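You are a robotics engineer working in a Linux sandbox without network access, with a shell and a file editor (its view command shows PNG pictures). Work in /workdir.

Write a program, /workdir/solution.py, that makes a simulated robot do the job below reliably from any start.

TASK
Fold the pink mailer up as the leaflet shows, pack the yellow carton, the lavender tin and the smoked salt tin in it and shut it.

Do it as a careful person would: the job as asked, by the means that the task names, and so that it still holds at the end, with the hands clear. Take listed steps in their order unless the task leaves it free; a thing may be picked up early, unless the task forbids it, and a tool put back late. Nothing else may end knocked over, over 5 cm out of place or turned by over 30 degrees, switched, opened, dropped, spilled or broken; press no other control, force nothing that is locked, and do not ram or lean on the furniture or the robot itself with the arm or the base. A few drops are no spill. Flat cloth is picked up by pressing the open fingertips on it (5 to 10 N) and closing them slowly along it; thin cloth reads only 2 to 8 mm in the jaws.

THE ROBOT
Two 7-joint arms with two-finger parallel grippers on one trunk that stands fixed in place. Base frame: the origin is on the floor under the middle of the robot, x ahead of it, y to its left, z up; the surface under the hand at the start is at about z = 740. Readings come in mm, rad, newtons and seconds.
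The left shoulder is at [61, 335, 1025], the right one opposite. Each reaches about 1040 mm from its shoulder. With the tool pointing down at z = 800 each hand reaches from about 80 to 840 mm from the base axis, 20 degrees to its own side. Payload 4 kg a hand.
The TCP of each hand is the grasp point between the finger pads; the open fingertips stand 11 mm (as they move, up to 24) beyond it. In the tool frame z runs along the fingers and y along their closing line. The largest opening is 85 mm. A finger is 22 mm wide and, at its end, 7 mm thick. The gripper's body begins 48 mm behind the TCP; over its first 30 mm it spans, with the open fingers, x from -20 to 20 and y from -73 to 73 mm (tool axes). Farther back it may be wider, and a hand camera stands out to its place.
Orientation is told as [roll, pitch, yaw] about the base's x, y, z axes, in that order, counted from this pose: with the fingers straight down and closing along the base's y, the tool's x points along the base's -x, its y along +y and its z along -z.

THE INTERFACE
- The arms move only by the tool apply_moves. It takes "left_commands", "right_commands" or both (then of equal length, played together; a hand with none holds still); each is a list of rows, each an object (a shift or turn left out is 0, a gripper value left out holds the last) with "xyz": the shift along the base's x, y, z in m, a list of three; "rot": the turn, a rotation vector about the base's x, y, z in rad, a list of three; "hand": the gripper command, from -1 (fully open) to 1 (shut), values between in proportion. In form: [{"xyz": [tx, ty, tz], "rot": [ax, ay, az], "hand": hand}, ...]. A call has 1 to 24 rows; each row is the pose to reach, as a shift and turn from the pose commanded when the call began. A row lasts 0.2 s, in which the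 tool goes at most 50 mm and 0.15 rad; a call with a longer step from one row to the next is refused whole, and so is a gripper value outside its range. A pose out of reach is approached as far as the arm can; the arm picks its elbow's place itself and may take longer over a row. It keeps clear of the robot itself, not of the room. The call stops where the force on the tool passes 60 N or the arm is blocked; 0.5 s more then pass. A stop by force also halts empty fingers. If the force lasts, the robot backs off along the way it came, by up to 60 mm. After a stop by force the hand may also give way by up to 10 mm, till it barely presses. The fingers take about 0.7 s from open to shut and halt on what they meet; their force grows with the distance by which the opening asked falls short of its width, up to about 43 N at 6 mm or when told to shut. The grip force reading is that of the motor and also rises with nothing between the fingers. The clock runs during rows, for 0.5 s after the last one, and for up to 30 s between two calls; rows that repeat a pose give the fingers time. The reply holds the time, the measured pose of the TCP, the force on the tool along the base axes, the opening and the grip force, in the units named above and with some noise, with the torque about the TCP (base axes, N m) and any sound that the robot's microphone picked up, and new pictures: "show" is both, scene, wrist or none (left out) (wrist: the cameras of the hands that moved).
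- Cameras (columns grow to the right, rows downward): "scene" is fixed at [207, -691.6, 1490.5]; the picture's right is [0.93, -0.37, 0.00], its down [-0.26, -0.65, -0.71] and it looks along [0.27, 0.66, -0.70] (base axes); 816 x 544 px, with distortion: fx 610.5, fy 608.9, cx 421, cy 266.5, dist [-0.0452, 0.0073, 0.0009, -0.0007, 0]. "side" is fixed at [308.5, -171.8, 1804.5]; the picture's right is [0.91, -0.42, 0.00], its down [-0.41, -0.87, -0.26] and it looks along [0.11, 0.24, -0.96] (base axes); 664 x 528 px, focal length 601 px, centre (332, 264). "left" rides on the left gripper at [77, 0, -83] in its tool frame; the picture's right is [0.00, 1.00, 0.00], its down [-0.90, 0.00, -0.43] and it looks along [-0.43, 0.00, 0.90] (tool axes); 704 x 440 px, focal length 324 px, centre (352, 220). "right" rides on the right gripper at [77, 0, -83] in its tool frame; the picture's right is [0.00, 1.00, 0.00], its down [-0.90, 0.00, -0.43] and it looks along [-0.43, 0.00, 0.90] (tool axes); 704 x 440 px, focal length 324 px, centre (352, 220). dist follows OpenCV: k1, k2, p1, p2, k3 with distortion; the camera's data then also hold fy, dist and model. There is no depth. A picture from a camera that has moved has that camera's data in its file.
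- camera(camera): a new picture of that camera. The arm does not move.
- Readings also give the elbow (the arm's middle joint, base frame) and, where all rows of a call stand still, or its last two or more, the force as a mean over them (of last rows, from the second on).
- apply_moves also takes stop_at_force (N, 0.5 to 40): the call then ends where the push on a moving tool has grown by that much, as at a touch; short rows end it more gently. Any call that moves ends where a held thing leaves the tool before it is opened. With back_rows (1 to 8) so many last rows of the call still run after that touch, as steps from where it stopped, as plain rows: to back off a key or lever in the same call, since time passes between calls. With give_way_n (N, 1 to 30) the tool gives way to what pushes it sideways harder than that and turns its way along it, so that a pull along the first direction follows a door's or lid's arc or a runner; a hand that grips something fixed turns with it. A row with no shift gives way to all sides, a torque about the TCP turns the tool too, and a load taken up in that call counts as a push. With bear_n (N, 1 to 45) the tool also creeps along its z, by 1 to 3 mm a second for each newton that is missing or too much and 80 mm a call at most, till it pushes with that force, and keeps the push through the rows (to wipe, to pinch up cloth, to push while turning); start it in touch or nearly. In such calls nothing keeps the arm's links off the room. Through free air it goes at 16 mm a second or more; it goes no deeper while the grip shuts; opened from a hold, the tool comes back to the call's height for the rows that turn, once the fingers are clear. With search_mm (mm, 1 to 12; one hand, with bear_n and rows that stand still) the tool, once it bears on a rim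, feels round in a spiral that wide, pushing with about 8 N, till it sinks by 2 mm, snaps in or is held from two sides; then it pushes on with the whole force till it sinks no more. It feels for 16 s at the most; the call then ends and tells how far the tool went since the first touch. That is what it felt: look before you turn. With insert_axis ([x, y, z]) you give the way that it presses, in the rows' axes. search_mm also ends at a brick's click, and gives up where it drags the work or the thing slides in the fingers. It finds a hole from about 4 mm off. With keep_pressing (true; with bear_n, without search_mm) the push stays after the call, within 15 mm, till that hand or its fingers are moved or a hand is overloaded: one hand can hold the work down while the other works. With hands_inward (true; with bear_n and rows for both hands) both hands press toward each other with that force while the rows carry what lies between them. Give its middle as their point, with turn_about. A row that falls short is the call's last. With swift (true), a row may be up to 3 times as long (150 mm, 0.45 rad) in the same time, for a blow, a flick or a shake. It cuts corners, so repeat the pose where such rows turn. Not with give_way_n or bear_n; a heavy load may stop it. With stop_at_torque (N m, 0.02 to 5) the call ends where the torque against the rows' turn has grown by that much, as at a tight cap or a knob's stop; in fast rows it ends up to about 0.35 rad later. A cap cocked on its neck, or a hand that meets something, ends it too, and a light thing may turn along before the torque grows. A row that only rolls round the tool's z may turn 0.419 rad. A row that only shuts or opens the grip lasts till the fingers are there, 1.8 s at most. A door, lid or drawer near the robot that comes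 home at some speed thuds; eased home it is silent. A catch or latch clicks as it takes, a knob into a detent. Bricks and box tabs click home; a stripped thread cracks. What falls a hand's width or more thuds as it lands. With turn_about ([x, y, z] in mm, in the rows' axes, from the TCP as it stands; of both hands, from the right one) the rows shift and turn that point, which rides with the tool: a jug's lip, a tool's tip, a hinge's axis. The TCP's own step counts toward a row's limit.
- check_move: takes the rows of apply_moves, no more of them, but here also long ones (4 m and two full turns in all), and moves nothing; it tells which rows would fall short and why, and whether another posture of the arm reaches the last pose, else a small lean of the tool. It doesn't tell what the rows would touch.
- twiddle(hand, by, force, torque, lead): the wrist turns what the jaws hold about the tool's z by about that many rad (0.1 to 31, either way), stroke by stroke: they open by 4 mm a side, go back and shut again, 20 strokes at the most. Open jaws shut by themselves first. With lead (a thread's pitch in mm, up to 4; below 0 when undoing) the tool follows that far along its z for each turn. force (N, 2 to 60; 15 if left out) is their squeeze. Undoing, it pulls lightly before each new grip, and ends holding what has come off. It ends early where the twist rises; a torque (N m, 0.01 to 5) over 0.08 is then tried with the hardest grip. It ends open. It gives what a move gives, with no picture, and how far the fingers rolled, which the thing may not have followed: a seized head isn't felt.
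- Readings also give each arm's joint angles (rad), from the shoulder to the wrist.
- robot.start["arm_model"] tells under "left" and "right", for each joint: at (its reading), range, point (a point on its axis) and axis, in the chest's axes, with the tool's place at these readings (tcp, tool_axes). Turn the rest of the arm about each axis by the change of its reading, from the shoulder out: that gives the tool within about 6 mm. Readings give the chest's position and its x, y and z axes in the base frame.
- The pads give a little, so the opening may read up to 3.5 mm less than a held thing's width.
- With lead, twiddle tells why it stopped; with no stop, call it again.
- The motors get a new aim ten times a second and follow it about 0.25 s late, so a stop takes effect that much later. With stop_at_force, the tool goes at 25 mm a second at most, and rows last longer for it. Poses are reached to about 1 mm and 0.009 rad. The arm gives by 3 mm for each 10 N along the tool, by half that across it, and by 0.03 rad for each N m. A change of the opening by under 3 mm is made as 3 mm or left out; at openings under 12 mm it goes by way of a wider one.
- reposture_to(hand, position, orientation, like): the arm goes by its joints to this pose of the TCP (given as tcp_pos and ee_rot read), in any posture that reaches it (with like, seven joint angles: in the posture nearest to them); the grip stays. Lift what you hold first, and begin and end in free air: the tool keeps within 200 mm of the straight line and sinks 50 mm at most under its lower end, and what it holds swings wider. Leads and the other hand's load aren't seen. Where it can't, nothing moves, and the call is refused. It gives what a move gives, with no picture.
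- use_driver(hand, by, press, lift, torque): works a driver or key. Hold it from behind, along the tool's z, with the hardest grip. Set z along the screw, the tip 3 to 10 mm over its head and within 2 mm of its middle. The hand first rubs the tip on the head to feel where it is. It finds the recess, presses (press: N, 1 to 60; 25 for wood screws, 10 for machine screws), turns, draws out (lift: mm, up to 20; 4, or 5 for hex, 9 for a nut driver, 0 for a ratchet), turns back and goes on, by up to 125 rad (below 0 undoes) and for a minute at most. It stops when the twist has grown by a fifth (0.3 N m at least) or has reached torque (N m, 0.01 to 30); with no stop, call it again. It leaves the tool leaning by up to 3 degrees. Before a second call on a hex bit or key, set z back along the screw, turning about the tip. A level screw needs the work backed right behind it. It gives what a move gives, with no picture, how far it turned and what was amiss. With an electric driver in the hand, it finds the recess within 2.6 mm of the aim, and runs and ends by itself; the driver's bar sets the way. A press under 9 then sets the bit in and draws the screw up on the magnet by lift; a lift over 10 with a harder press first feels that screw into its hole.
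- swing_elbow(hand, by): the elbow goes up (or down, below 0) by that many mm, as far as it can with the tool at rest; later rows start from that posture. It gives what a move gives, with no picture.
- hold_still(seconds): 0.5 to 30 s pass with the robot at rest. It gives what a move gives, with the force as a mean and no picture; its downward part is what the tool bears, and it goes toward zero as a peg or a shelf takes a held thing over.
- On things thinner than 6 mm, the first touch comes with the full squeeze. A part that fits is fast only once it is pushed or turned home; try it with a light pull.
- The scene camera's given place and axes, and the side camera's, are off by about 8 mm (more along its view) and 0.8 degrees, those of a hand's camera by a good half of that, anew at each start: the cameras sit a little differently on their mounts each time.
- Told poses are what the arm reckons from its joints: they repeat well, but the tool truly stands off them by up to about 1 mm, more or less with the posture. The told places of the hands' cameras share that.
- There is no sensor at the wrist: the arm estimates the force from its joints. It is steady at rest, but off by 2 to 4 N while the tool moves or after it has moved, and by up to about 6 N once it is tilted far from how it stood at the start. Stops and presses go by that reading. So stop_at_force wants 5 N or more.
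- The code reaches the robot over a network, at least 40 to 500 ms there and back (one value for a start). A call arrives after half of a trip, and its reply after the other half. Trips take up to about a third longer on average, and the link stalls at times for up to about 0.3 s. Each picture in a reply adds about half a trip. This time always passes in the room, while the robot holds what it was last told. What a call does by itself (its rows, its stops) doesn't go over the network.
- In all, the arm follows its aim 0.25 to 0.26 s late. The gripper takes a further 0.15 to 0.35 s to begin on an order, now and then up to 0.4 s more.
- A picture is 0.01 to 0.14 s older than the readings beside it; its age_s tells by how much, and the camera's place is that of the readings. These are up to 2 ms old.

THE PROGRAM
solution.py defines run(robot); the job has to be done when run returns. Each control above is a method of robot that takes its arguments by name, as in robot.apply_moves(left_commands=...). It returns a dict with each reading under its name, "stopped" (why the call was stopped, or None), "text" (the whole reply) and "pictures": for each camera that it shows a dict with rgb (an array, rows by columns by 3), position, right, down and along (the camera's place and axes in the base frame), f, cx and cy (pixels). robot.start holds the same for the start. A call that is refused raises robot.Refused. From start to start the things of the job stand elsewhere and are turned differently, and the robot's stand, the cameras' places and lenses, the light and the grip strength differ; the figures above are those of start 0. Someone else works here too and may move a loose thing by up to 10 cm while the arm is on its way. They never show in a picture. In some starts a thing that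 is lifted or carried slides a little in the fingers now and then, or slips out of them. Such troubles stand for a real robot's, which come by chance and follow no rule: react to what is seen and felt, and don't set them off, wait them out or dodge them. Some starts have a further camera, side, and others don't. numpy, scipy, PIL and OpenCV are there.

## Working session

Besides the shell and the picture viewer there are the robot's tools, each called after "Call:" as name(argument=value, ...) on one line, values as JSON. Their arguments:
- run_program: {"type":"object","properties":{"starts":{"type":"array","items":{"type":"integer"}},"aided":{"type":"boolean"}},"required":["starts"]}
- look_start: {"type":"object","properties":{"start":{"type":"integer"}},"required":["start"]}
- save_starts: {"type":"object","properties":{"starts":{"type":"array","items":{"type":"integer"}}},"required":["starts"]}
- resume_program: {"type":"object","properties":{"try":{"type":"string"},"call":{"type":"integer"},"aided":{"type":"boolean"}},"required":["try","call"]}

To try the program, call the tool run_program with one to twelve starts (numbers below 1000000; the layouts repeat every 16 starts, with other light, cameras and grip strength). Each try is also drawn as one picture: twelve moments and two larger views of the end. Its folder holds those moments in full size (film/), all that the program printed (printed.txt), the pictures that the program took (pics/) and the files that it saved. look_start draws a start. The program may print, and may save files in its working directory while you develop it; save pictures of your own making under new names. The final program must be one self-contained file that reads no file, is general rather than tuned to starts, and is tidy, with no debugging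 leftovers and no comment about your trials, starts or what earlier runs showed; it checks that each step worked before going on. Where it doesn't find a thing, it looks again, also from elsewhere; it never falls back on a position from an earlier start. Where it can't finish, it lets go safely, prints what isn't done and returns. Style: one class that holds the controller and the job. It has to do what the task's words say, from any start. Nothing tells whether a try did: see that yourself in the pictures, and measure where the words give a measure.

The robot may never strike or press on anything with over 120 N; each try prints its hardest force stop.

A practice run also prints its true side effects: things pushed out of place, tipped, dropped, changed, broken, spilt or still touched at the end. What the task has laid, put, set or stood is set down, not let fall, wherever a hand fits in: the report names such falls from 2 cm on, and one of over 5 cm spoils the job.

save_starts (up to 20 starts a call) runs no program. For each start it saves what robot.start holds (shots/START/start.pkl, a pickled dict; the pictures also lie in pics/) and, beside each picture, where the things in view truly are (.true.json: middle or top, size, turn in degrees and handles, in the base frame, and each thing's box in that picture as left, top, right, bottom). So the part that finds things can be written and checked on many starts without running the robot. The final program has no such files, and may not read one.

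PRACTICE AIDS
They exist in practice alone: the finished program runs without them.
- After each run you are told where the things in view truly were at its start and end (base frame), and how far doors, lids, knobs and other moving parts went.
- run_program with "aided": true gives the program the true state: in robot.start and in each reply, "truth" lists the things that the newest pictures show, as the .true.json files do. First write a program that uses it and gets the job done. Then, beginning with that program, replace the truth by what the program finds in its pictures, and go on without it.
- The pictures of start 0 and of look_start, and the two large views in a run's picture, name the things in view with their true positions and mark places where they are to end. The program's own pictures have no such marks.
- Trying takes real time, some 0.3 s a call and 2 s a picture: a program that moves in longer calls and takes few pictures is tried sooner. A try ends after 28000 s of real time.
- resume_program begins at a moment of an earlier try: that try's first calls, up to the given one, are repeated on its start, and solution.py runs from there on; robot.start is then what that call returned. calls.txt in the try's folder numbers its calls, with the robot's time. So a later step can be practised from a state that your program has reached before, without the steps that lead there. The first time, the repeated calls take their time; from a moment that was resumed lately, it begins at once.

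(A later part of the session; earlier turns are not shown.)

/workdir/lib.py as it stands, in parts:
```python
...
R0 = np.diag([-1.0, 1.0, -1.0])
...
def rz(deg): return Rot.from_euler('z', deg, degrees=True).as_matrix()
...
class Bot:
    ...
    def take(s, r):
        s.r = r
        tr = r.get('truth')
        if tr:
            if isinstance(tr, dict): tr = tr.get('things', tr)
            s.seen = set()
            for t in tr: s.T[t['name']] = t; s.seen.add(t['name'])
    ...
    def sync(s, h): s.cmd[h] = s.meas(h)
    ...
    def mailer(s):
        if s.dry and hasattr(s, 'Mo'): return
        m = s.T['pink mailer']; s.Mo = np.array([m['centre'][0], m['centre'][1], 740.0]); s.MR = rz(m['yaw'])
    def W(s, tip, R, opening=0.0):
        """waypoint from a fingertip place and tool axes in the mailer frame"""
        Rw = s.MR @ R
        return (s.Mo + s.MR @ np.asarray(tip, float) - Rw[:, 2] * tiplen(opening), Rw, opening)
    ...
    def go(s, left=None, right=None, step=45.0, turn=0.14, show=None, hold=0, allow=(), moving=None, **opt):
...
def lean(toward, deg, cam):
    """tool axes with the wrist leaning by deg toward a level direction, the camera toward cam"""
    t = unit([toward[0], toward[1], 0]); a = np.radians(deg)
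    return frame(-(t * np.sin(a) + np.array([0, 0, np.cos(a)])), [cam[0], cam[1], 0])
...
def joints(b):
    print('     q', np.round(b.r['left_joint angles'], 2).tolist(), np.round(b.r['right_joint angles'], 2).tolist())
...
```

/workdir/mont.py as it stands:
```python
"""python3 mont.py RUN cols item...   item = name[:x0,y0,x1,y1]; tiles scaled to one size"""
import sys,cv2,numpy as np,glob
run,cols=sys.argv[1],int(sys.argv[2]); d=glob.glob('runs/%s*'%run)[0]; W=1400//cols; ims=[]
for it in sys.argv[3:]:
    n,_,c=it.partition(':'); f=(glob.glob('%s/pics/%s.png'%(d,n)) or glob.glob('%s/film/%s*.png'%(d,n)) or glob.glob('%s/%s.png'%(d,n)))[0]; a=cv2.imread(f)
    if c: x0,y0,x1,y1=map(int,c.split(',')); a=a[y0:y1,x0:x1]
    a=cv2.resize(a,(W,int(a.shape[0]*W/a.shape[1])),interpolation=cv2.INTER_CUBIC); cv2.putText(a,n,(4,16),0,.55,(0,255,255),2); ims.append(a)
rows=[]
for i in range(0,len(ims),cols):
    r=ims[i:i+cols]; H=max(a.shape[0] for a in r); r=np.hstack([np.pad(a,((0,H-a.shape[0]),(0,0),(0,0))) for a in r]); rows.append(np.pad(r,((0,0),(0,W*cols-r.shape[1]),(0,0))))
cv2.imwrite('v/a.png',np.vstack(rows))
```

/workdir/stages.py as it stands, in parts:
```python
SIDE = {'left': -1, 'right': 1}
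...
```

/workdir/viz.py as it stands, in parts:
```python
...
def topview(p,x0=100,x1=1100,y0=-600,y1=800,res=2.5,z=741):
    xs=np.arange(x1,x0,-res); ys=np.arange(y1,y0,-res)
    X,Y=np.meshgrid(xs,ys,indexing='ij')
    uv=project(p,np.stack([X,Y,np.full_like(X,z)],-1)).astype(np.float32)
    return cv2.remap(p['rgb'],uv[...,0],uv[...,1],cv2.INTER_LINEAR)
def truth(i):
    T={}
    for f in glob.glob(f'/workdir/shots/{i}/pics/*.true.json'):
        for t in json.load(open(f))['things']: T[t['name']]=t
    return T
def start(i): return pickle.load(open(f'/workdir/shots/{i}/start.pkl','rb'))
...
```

Call:
resume_program(try="042_start15", call=111, aided=true)

```text
start 15: the program ran to its end; ended at 356 s after 12 calls; force stops 0; side effects: none; picture: runs/043_start15/film.png
truly, at the start (base frame, mm): pink mailer middle [440.0, 183.0, 741.0], turned -78.0 degrees; yellow carton middle [488.0, -304.0, 755.0], turned 7.0 degrees; pink mailer inside top [444.0, 184.0, 743.0], turned -78.0 degrees; lavender tin middle [468.0, -146.0, 756.0], turned 7.0 degrees; smoked salt tin middle [478.0, -225.0, 756.0], turned 7.0 degrees; pink mailer right back ear middle [544.0, 94.0, 741.0], turned to 0.0 degrees (shut 90.0, open 0.0); pink mailer back wall middle [523.0, 201.0, 741.0], turned to -0.0 degrees (shut 90.0, open 0.0); pink mailer right outer wall middle [465.0, 67.0, 741.0], turned to -0.0 degrees (shut 90.0, open 0.0); pink mailer right lid wing middle [625.0, 121.0, 741.0], turned to 0.0 degrees (shut 90.0, open 0.0); orange prep tray middle [478.0, -227.0, 745.0], turned 7.0 degrees; pink mailer lid middle [604.0, 218.0, 741.0], turned to -0.0 degrees (shut 90.0, open 0.0); pink mailer right wall top middle [472.0, 34.0, 741.0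], turned to 0.0 degrees (shut 90.0, open 0.0); pink mailer right inner wall middle [479.0, 1.0, 741.0], turned to 0.0 degrees (shut 90.0, open 0.0); pink mailer right front ear middle [381.0, 60.0, 741.0], turned to -0.0 degrees (shut 90.0, open 0.0); pink mailer left back ear middle [499.0, 307.0, 741.0], turned to 0.0 degrees (shut 90.0, open 0.0); pink mailer front wall middle [358.0, 166.0, 741.0], turned to 0.0 degrees (shut 90.0, open 0.0)
truly, at the end (base frame, mm): pink mailer middle [425.0, 232.0, 741.0], turned -91.0 degrees; yellow carton middle [488.0, -304.0, 755.0], turned 7.0 degrees; pink mailer inside top [429.0, 232.0, 743.0], turned -91.0 degrees; lavender tin middle [468.0, -146.0, 756.0], turned 7.0 degrees; smoked salt tin middle [478.0, -225.0, 756.0], turned 7.0 degrees; pink mailer left wall top middle [427.0, 317.0, 802.0], turned to 92.7 degrees (shut 90.0, open 0.0); pink mailer lid middle [426.0, 232.0, 800.0], turned to 91.3 degrees (shut 90.0, open 0.0); pink mailer right wall top middle [423.0, 147.0, 803.0], turned to 86.9 degrees (shut 90.0, open 0.0); pink mailer left outer wall middle [427.0, 321.0, 772.0], turned to 89.6 degrees (shut 90.0, open 0.0); pink mailer left lid wing middle [428.0, 310.0, 778.0], turned to 89.0 degrees (shut 90.0, open 0.0); pink mailer left inner wall middle [427.0, 314.0, 772.0], turned to 86.6 degrees (shut 90.0, open 0.0); pink mailer front wall middle [371.0, 233.0, 772.0], turned to 89.3 degrees (shut 90.0, open 0.0); pink mailer tuck flap middle [374.0, 233.0, 771.0], turned to 88.3 degrees (shut 90.0, open 0.0); pink mailer right lid wing middle [425.0, 155.0, 778.0], turned to 89.0 degrees (shut 90.0, open 0.0); pink mailer right front ear middle [393.0, 148.0, 771.0], turned to 89.5 degrees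 (shut 90.0, open 0.0); pink mailer right inner wall middle [423.0, 151.0, 773.0], turned to 92.4 degrees (shut 90.0, open 0.0)
truly, parts that move: pink mailer right back ear turns from 90 (shut) to 0 (open) degrees: 0 at the start, 0 to 89.9 on the way, 89.5 at the end; pink mailer back wall turns from 90 (shut) to 0 (open) degrees: -0 at the start, -0 to 91.2 on the way, 91.1 at the end; pink mailer right outer wall turns from 90 (shut) to 0 (open) degrees: -0 at the start, -0 to 90.4 on the way, 89.6 at the end; pink mailer right lid wing turns from 90 (shut) to 0 (open) degrees: 0 at the start, 0 to 160.5 on the way, 89 at the end; pink mailer lid turns from 90 (shut) to 0 (open) degrees: -0 at the start, -1.8 to 91.3 on the way, 91.3 at the end; pink mailer right wall top turns from 90 (shut) to 0 (open) degrees: 0 at the start, 0 to 88.1 on the way, 86.9 at the end; pink mailer right inner wall turns from 90 (shut) to 0 (open) degrees: 0 at the start, 0 to 92.6 on the way, 92.4 at the end; pink mailer right front ear turns from 90 (shut) to 0 (open) degrees: -0 at the start, -0 to 89.9 on the way, 89.5 at the end
[112] lid 50 t=322 L [-92.5  -2.3  61.3] [ 0.6  0.  19.8] 57.2 R [ 36.5 -41.  106. ] [-1.5  2.2  1.7] 85.1 
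[113] tuck 115 t=324 L [-92.9  -2.6  61.1] [-0.1 -0.3 19.4] 57.2 R [ 35.9 -16.  105.5] [-0.   1.7  1.5] 38.0 
      [425.0, 232.0, 741.0] -91.0 0 fw=90 lfe=90 liw=87 llw=89 low=90 lwt=93 lid=46 rfe=90 riw=92 rlw=88 rwt=87 tf=118 q6 0.65 1.21
[114] lid 76 t=326 L [-93.   -2.6  61.1] [-0.2 -0.3 19.1] 57.2 R [ 36.2 -28.8  72.4] [ 1.  -1.2  2.2] 37.6 
      [425.0, 232.0, 741.0] -91.0 0 fw=90 lfe=90 liw=87 llw=89 low=90 lwt=93 lid=73 riw=92 rlw=89 row=90 rwt=87 tf=117 q6 0.65 0.88
[115] tuck free t=328 L [-93.   -2.6  61. ] [-0.4 -0.4 19.1] 57.2 R [ 36.1 -41.   77. ] [-0.7  1.1  2.3] 58.9 
      [425.0, 232.0, 741.0] -91.0 0 fw=90 lfe=90 liw=87 llw=89 low=90 lwt=93 lid=76 riw=92 rlw=89 row=90 rwt=87 tf=101 q6 0.65 1.16
[116] lid down t=331 L [-93.   -2.6  61. ] [-0.5 -0.2 18.9] 57.2 R [ 36.1 -40.9  59.5] [0.4 1.8 8.7] 59.6 
      [425.0, 232.0, 741.0] -91.0 0 fw=89 lfe=90 liw=87 llw=89 low=90 lwt=93 lid=91 rfe=90 riw=92 rlw=89 rwt=87 tf=88 q6 0.65 1.11
[117] off t=332 L [-93.1  -2.6  61. ] [-0.3 -0.3 19.3] 57.2 R [ 36.2 -43.4 153.6] [ 0.8 -0.4 -1.8] 58.3 
      [425.0, 232.0, 741.0] -91.0 0 bw=91 fw=89 lfe=90 liw=87 llw=89 low=90 lwt=93 lid=91 rfe=90 rlw=89 rwt=87 tf=88 q6 0.65 1.33
[119] later [425.0, 232.0, 741.0] -91.0 0 bw=91 fw=89 lfe=90 liw=87 llw=89 low=90 lwt=93 lid=91 rfe=90 rlw=89 rwt=87 tf=88
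   >> stopped in row 3 (left hand): the held thing left the tool; the commanded pose is now the measured one
[121] clear t=345 L [-149.6   -0.4  129.8] [ 0.4  0.4 -2.5] 56.0 R [ 34.7 -43.2 154.6] [ 0.4 -0.2 -1.9] 58.3 
      [425.0, 232.0, 741.0] -91.0 0 fw=89 liw=87 llw=89 low=90 lwt=93 lid=91 rfe=90 riw=92 rlw=89 rwt=87 tf=88 q6 0.94 1.34
[123] later [425.0, 232.0, 741.0] -91.0 0 fw=89 liw=87 llw=89 low=90 lwt=93 lid=91 rfe=90 riw=92 rlw=89 rwt=87 tf=88
```

```bash
cd /workdir
ls runs/043_start15/pics | grep png | tail -9 | tr '\n' ' '; python3 mont.py 043 2 '*_scene' $(ls runs/043_start15/pics | grep png | tail -4 | sed 's/.png//')
```

```text
159_right.png 160_right.png 163_right.png 164_left.png 164_scene.png 165_left.png 165_right.png 165_scene.png 167_right.png 
```

View /workdir/v/a.png

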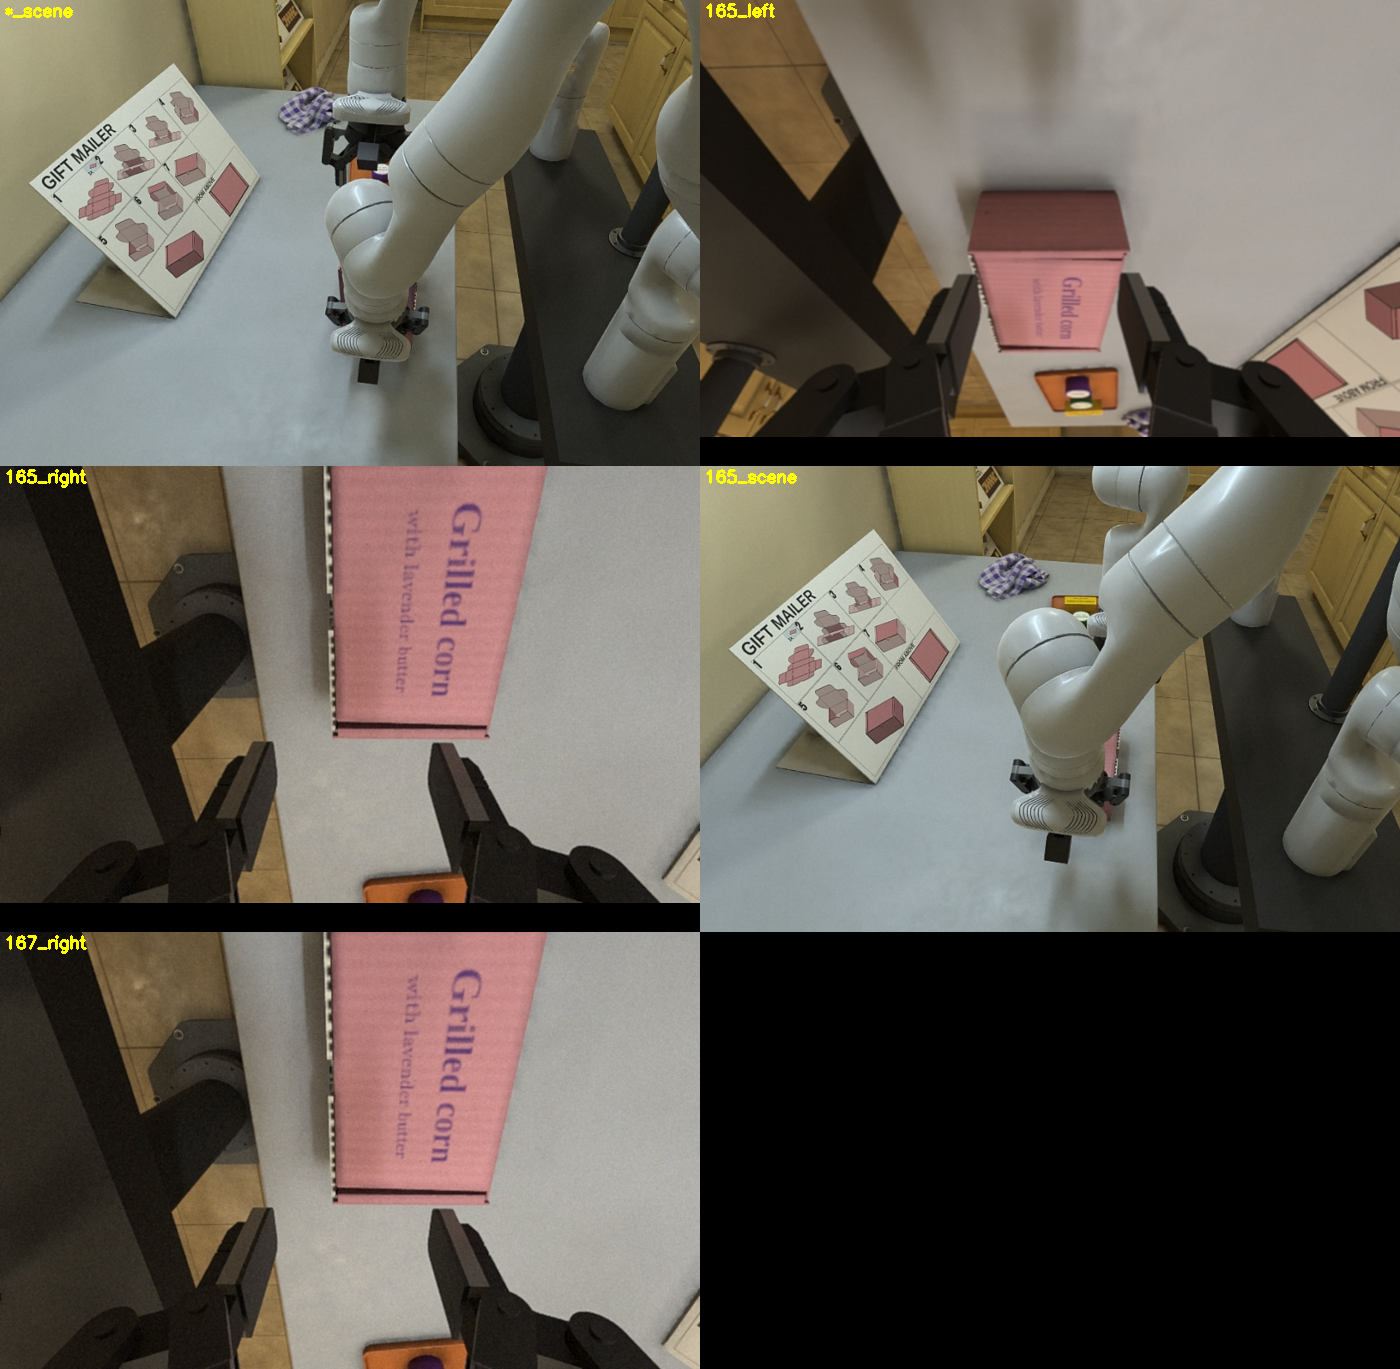

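```bash
cd /workdir && python3 -c "
import viz,cv2,numpy as np
ims=[]
for i in range(16):
    s=viz.start(i); T=viz.truth(i); print(i,T['pink mailer']['foot_top_z'],np.round(s['left_tcp_pos']),np.round(s['right_tcp_pos']),np.round(s['left_ee_rot'],2),np.round(s['left_joint angles'],1),np.round(s['right_joint angles'],1),np.round(s['chest position']),np.round(s['pictures']['scene']['position']),s['pictures']['left']['f'],s['pictures']['left']['rgb'].shape,s['pictures']['right']['f'], 'dist' in s['pictures']['left'])
    a=cv2.resize(s['pictures']['scene']['rgb'][...,::-1],(350,233)); cv2.putText(a,str(i),(4,20),0,.7,(0,255,255),2); ims.append(a)
cv2.imwrite('v/a.png',np.vstack([np.hstack(ims[i:i+4]) for i in range(0,16,4)]))
print(s['pictures']['left'].keys())
"
```

```text
0 [740.0, 743.0] [ 439.  138. 1068.] [ 515. -407. 1049.] [-0.  0.  0.] [ 0.1  0.3 -0.5  1.4  0.2  1.4  2.5] [ 0.5  0.5  1.1  1.4 -0.5  1.5 -2.6] [  -0.    0. 1025.] [ 207. -692. 1490.] 324.4 (440, 704, 3) 324.4 False
1 [740.0, 743.0] [ 439.  138. 1067.] [ 478. -258. 1043.] [-0.  0.  0.] [ 0.1  0.3 -0.5  1.4  0.2  1.4  2.5] [-0.6  0.6 -1.4  1.5  0.6  1.5  2.4] [   0.   -0. 1025.] [ 368.  656. 1516.] 324.4 (440, 704, 3) 324.4 False
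2 [740.0, 743.0] [ 456.  296. 1077.] [ 373.  -45. 1049.] [ 0. -0.  0.] [-0.7  0.4 -1.2  1.5  0.4  1.5  2.6] [ 0.6  0.3 -0.2  1.5  0.1  1.3  2.4] [   0.    0. 1025.] [ 660.  562. 1639.] 324.4 (440, 704, 3) 324.4 False
3 [740.0, 743.0] [ 499.  215. 1062.] [ 504. -280. 1034.] [0. 0. 0.] [-0.2  0.4 -0.8  1.4  0.3  1.5  2.6] [-0.6  0.6 -1.1  1.4  0.5  1.4  2.6] [   0.    0. 1025.] [ -73. -242. 1488.] 324.4 (440, 704, 3) 324.4 False
4 [740.0, 743.0] [ 485.  245. 1021.] [ 446. -113. 1074.] [0. 0. 0.] [-0.2  0.4 -0.5  1.5  0.2  1.3  2.8] [ 0.2  0.4 -0.5  1.4  0.2  1.4  2.5] [   0.    0. 1025.] [ 1.000e+00 -2.910e+02  1.495e+03] 324.4 (440, 704, 3) 324.4 False
5 [740.0, 743.0] [ 515.  172. 1040.] [ 479. -256. 1017.] [ 0. -0.  0.] [-0.1  0.5 -0.8  1.3  0.4  1.4  2.5] [-0.6  0.6 -1.2  1.6  0.6  1.4  2.4] [   0.   -0. 1025.] [ 211.  740. 1443.] 324.4 (440, 704, 3) 324.4 False
6 [740.0, 743.0] [ 452.  360. 1068.] [ 533. -108.  989.] [0. 0. 0.] [ 0.8  0.3  1.2  1.6 -0.3  1.4 -2.7] [ 0.2  0.6 -0.5  1.3  0.3  1.3  2.5] [  -0.    0. 1025.] [ 514.  845. 1372.] 324.4 (440, 704, 3) 324.4 False
7 [740.0, 743.0] [519. 162. 982.] [ 505. -283. 1051.] [ 0. -0.  0.] [-0.1  0.6 -0.7  1.4  0.4  1.3  2.5] [-0.6  0.6 -1.1  1.4  0.5  1.5  2.6] [  -0.   -0. 1025.] [ 941.  372. 1585.] 324.4 (440, 704, 3) 324.4 False
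8 [740.0, 743.0] [ 536.   87. 1008.] [ 528. -339. 1017.] [0. 0. 0.] [ 0.2  0.6 -0.5  1.2  0.3  1.4  2.5] [-0.7  0.7 -1.2  1.4  0.6  1.5  2.6] [   0.   -0. 1025.] [-288. -728. 1642.] 324.4 (440, 704, 3) 324.4 False
9 [740.0, 743.0] [ 489.  238. 1062.] [ 506. -200. 1022.] [0. 0. 0.] [-0.1  0.3 -0.4  1.4  0.1  1.4  2.8] [-0.3  0.5 -0.9  1.4  0.4  1.4  2.5] [   0.   -0. 1025.] [ 169.  759. 1386.] 324.4 (440, 704, 3) 324.4 False
10 [740.0, 743.0] [514. 176. 981.] [ 492. -230.  990.] [ 0. -0.  0.] [-0.1  0.6 -0.8  1.5  0.4  1.3  2.5] [-0.4  0.6 -1.   1.6  0.5  1.3  2.4] [  -0.    0. 1025.] [ 228.  655. 1472.] 324.4 (440, 704, 3) 324.4 False
11 [740.0, 743.0] [535. 327. 986.] [ 451.  -90. 1032.] [0. 0. 0.] [ 0.6  0.5  0.9  1.5 -0.4  1.3 -2.8] [ 0.2  0.4 -0.5  1.4  0.2  1.3  2.4] [  -0.   -0. 1025.] [  59.  812. 1360.] 324.4 (440, 704, 3) 324.4 False
12 [740.0, 743.0] [ 532.  109. 1027.] [ 471. -271. 1078.] [0. 0. 0.] [ 0.1  0.6 -0.6  1.2  0.3  1.4  2.5] [-0.6  0.5 -1.3  1.4  0.5  1.6  2.5] [  -0.    0. 1025.] [ -44. -349. 1627.] 324.4 (440, 704, 3) 324.4 False
13 [740.0, 743.0] [ 459.  429. 1034.] [456. -58. 993.] [0. 0. 0.] [ 0.2  0.3  0.6  1.6 -0.2  1.3 -2.7] [ 0.4  0.5 -0.4  1.4  0.2  1.3  2.4] [  -0.    0. 1025.] [  30.  744. 1419.] 324.4 (440, 704, 3) 324.4 False
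14 [740.0, 743.0] [ 534.  373. 1007.] [ 526. -136.  987.] [0. 0. 0.] [ 0.5  0.5  0.9  1.5 -0.4  1.4 -2.7] [ 0.   0.6 -0.6  1.4  0.3  1.3  2.5] [   0.    0. 1025.] [ 358.  802. 1448.] 324.4 (440, 704, 3) 324.4 False
15 [740.0, 743.0] [ 524.  142. 1009.] [ 485. -244. 1031.] [ 0. -0.  0.] [-0.   0.6 -0.7  1.3  0.4  1.4  2.4] [-0.5  0.6 -1.2  1.5  0.5  1.4  2.4] [  -0.   -0. 1025.] [ 395.  756. 1399.] 324.4 (440, 704, 3) 324.4 False
dict_keys(['position', 'right', 'down', 'along', 'f', 'cx', 'cy', 'age_s', 'rgb'])
```

View /workdir/v/a.png

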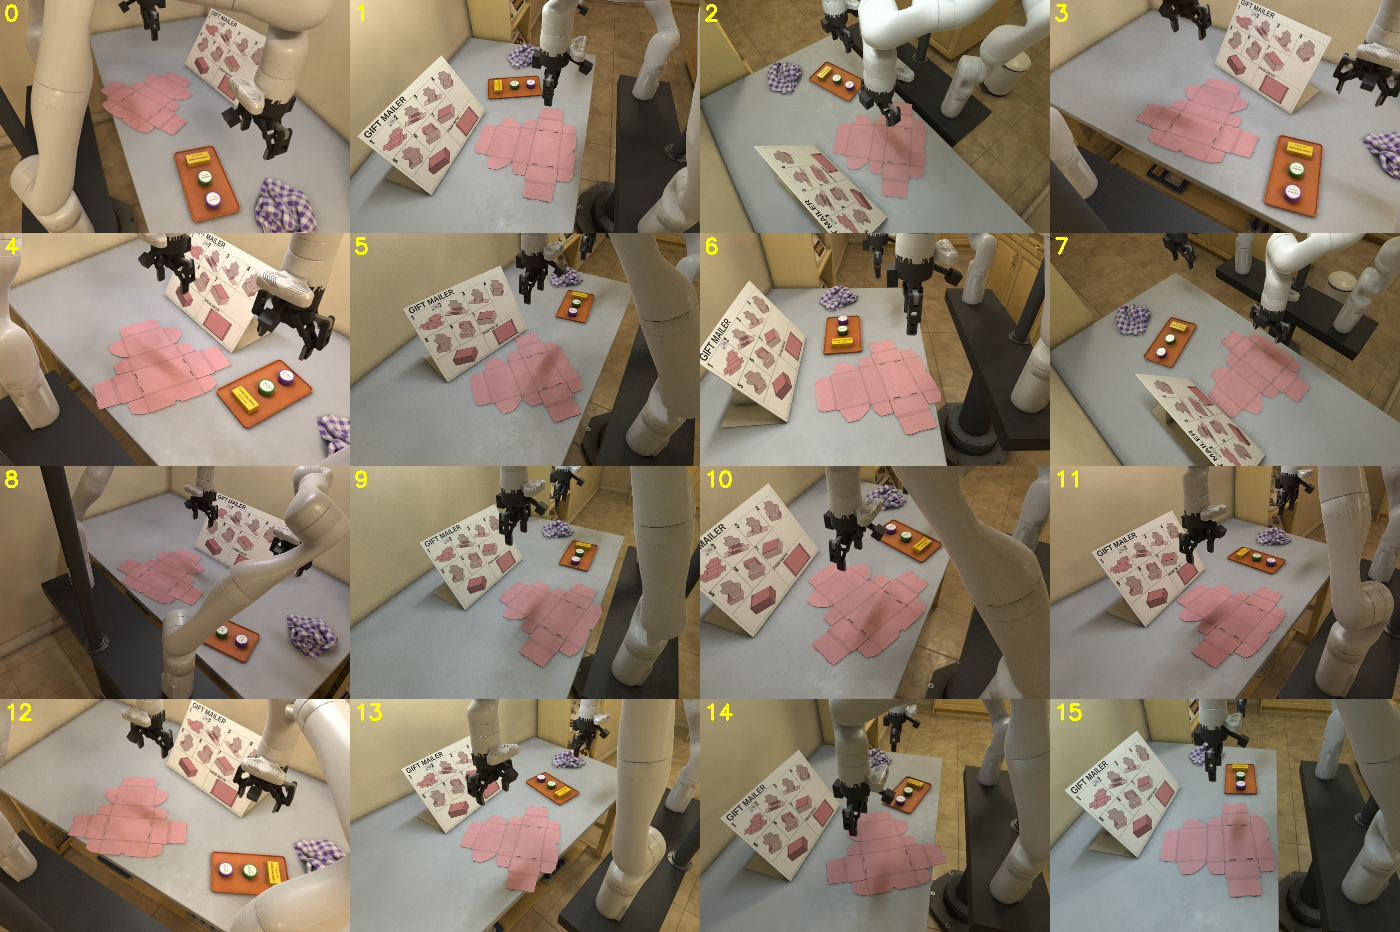

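```bash
cd /workdir && python3 -c "
import viz,cv2,numpy as np,geo
ims=[]
allp=np.vstack([p[3] for p in geo.PANELS.values()])
for i in range(16):
    s=viz.start(i); m=viz.truth(i)['pink mailer']
    a=viz.topview(s['pictures']['scene'],x0=120,x1=960,y0=-300,y1=680,res=2.8)[...,::-1].copy()
    R=np.array([[np.cos(np.radians(m['yaw'])),-np.sin(np.radians(m['yaw']))],[np.sin(np.radians(m['yaw'])),np.cos(np.radians(m['yaw']))]])
    P=allp@R.T+m['centre'][:2]
    for x,c in ((P[:,0].max(),(0,0,255)),(P[:,0].min(),(255,0,0))): v=int((960-x)/2.8); cv2.line(a,(0,v),(350,v),c,1)
    for y in (0,230): u=int((680-y)/2.8); cv2.line(a,(u,280),(u,300),(0,255,0),1)
    cv2.putText(a,'%d  %d..%d'%(i,P[:,0].min(),P[:,0].max()),(4,20),0,.6,(0,255,255),2); ims.append(a)
cv2.imwrite('v/a.png',np.vstack([np.hstack(ims[i:i+4]) for i in range(0,16,4)]))
"
```

```text
(no output)
```

View /workdir/v/a.png

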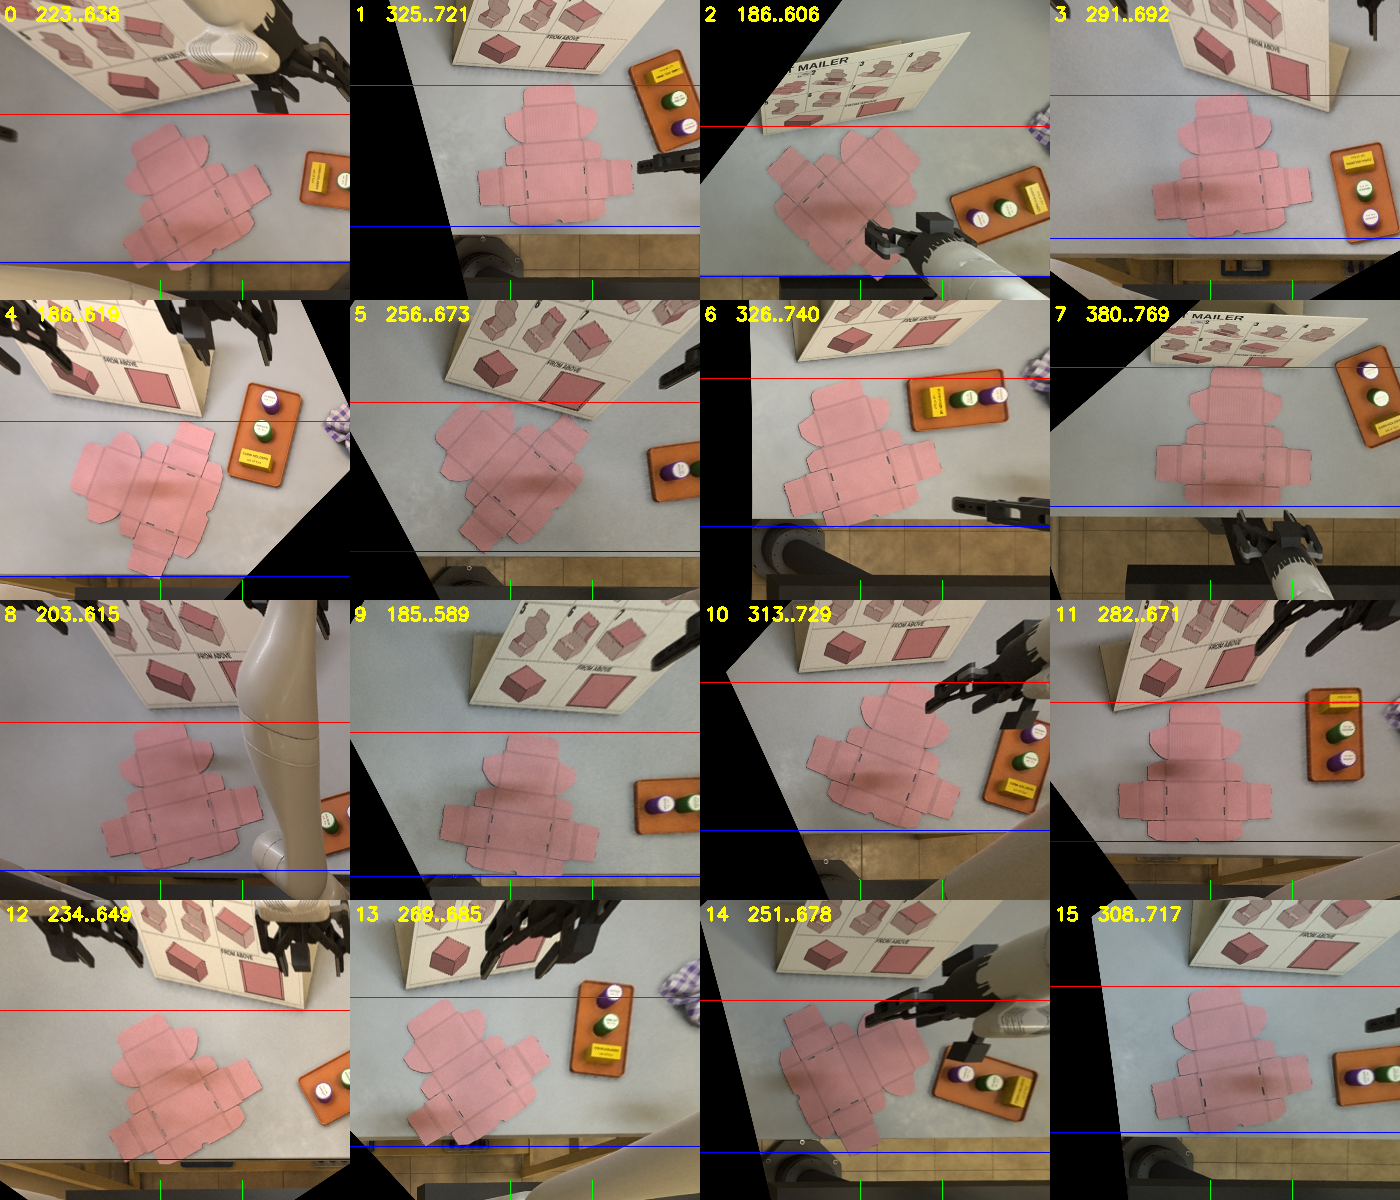

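```bash
cd /workdir
cat > e.py <<'E'
def run(robot):
    import time; t0 = time.time()
    b = Bot(robot); b.mailer()
    c = b.Mo + b.MR @ [0, 78, 0]; b.Mo = c; b.MR = rz(-90)
    for h in SIDE:
        p, R, _ = b.W([SIDE[h] * 150, -40, 225], lean([1, 0], 0, [0, -1]), 85)
        t = b.r['clock']
        try:
            r = robot.reposture_to(hand=h, position=p.tolist(), orientation=Rot.from_matrix(R @ R0.T).as_euler('xyz').tolist(), like=[-0.4, 0.5, -1.0, 1.45, 0.45, 1.4, 2.5]); b.take({**b.r, **r}); b.sync(h)
            print(h, 'repostured', round(b.r['clock'] - t, 1), b.r[h + '_tcp_pos'], p)
        except robot.Refused as e: print(h, e)
    joints(b)
    both = lambda f: {h: f(SIDE[h]) for h in SIDE}
    b.go(**both(lambda s: b.W([s * 150, -40, 225], lean([1, 0], 0, [0, -1]), 85)), hold=1, show='both')
    b.go(**both(lambda s: b.W([s * 170, 0, 130], lean([s, 0], 25, [-s, 0]), 85)), hold=1, show='wrist'); joints(b)
    b.go(**both(lambda s: b.W([s * 130, 20, 170], lean([1, 0], 0, [0, 1]), 85)), hold=1, show='wrist'); joints(b)
    print(b.r['clock'], time.time() - t0, t0 % 10000)
E
cat lib.py stages.py e.py > solution.py
```

```text
(no output)
```

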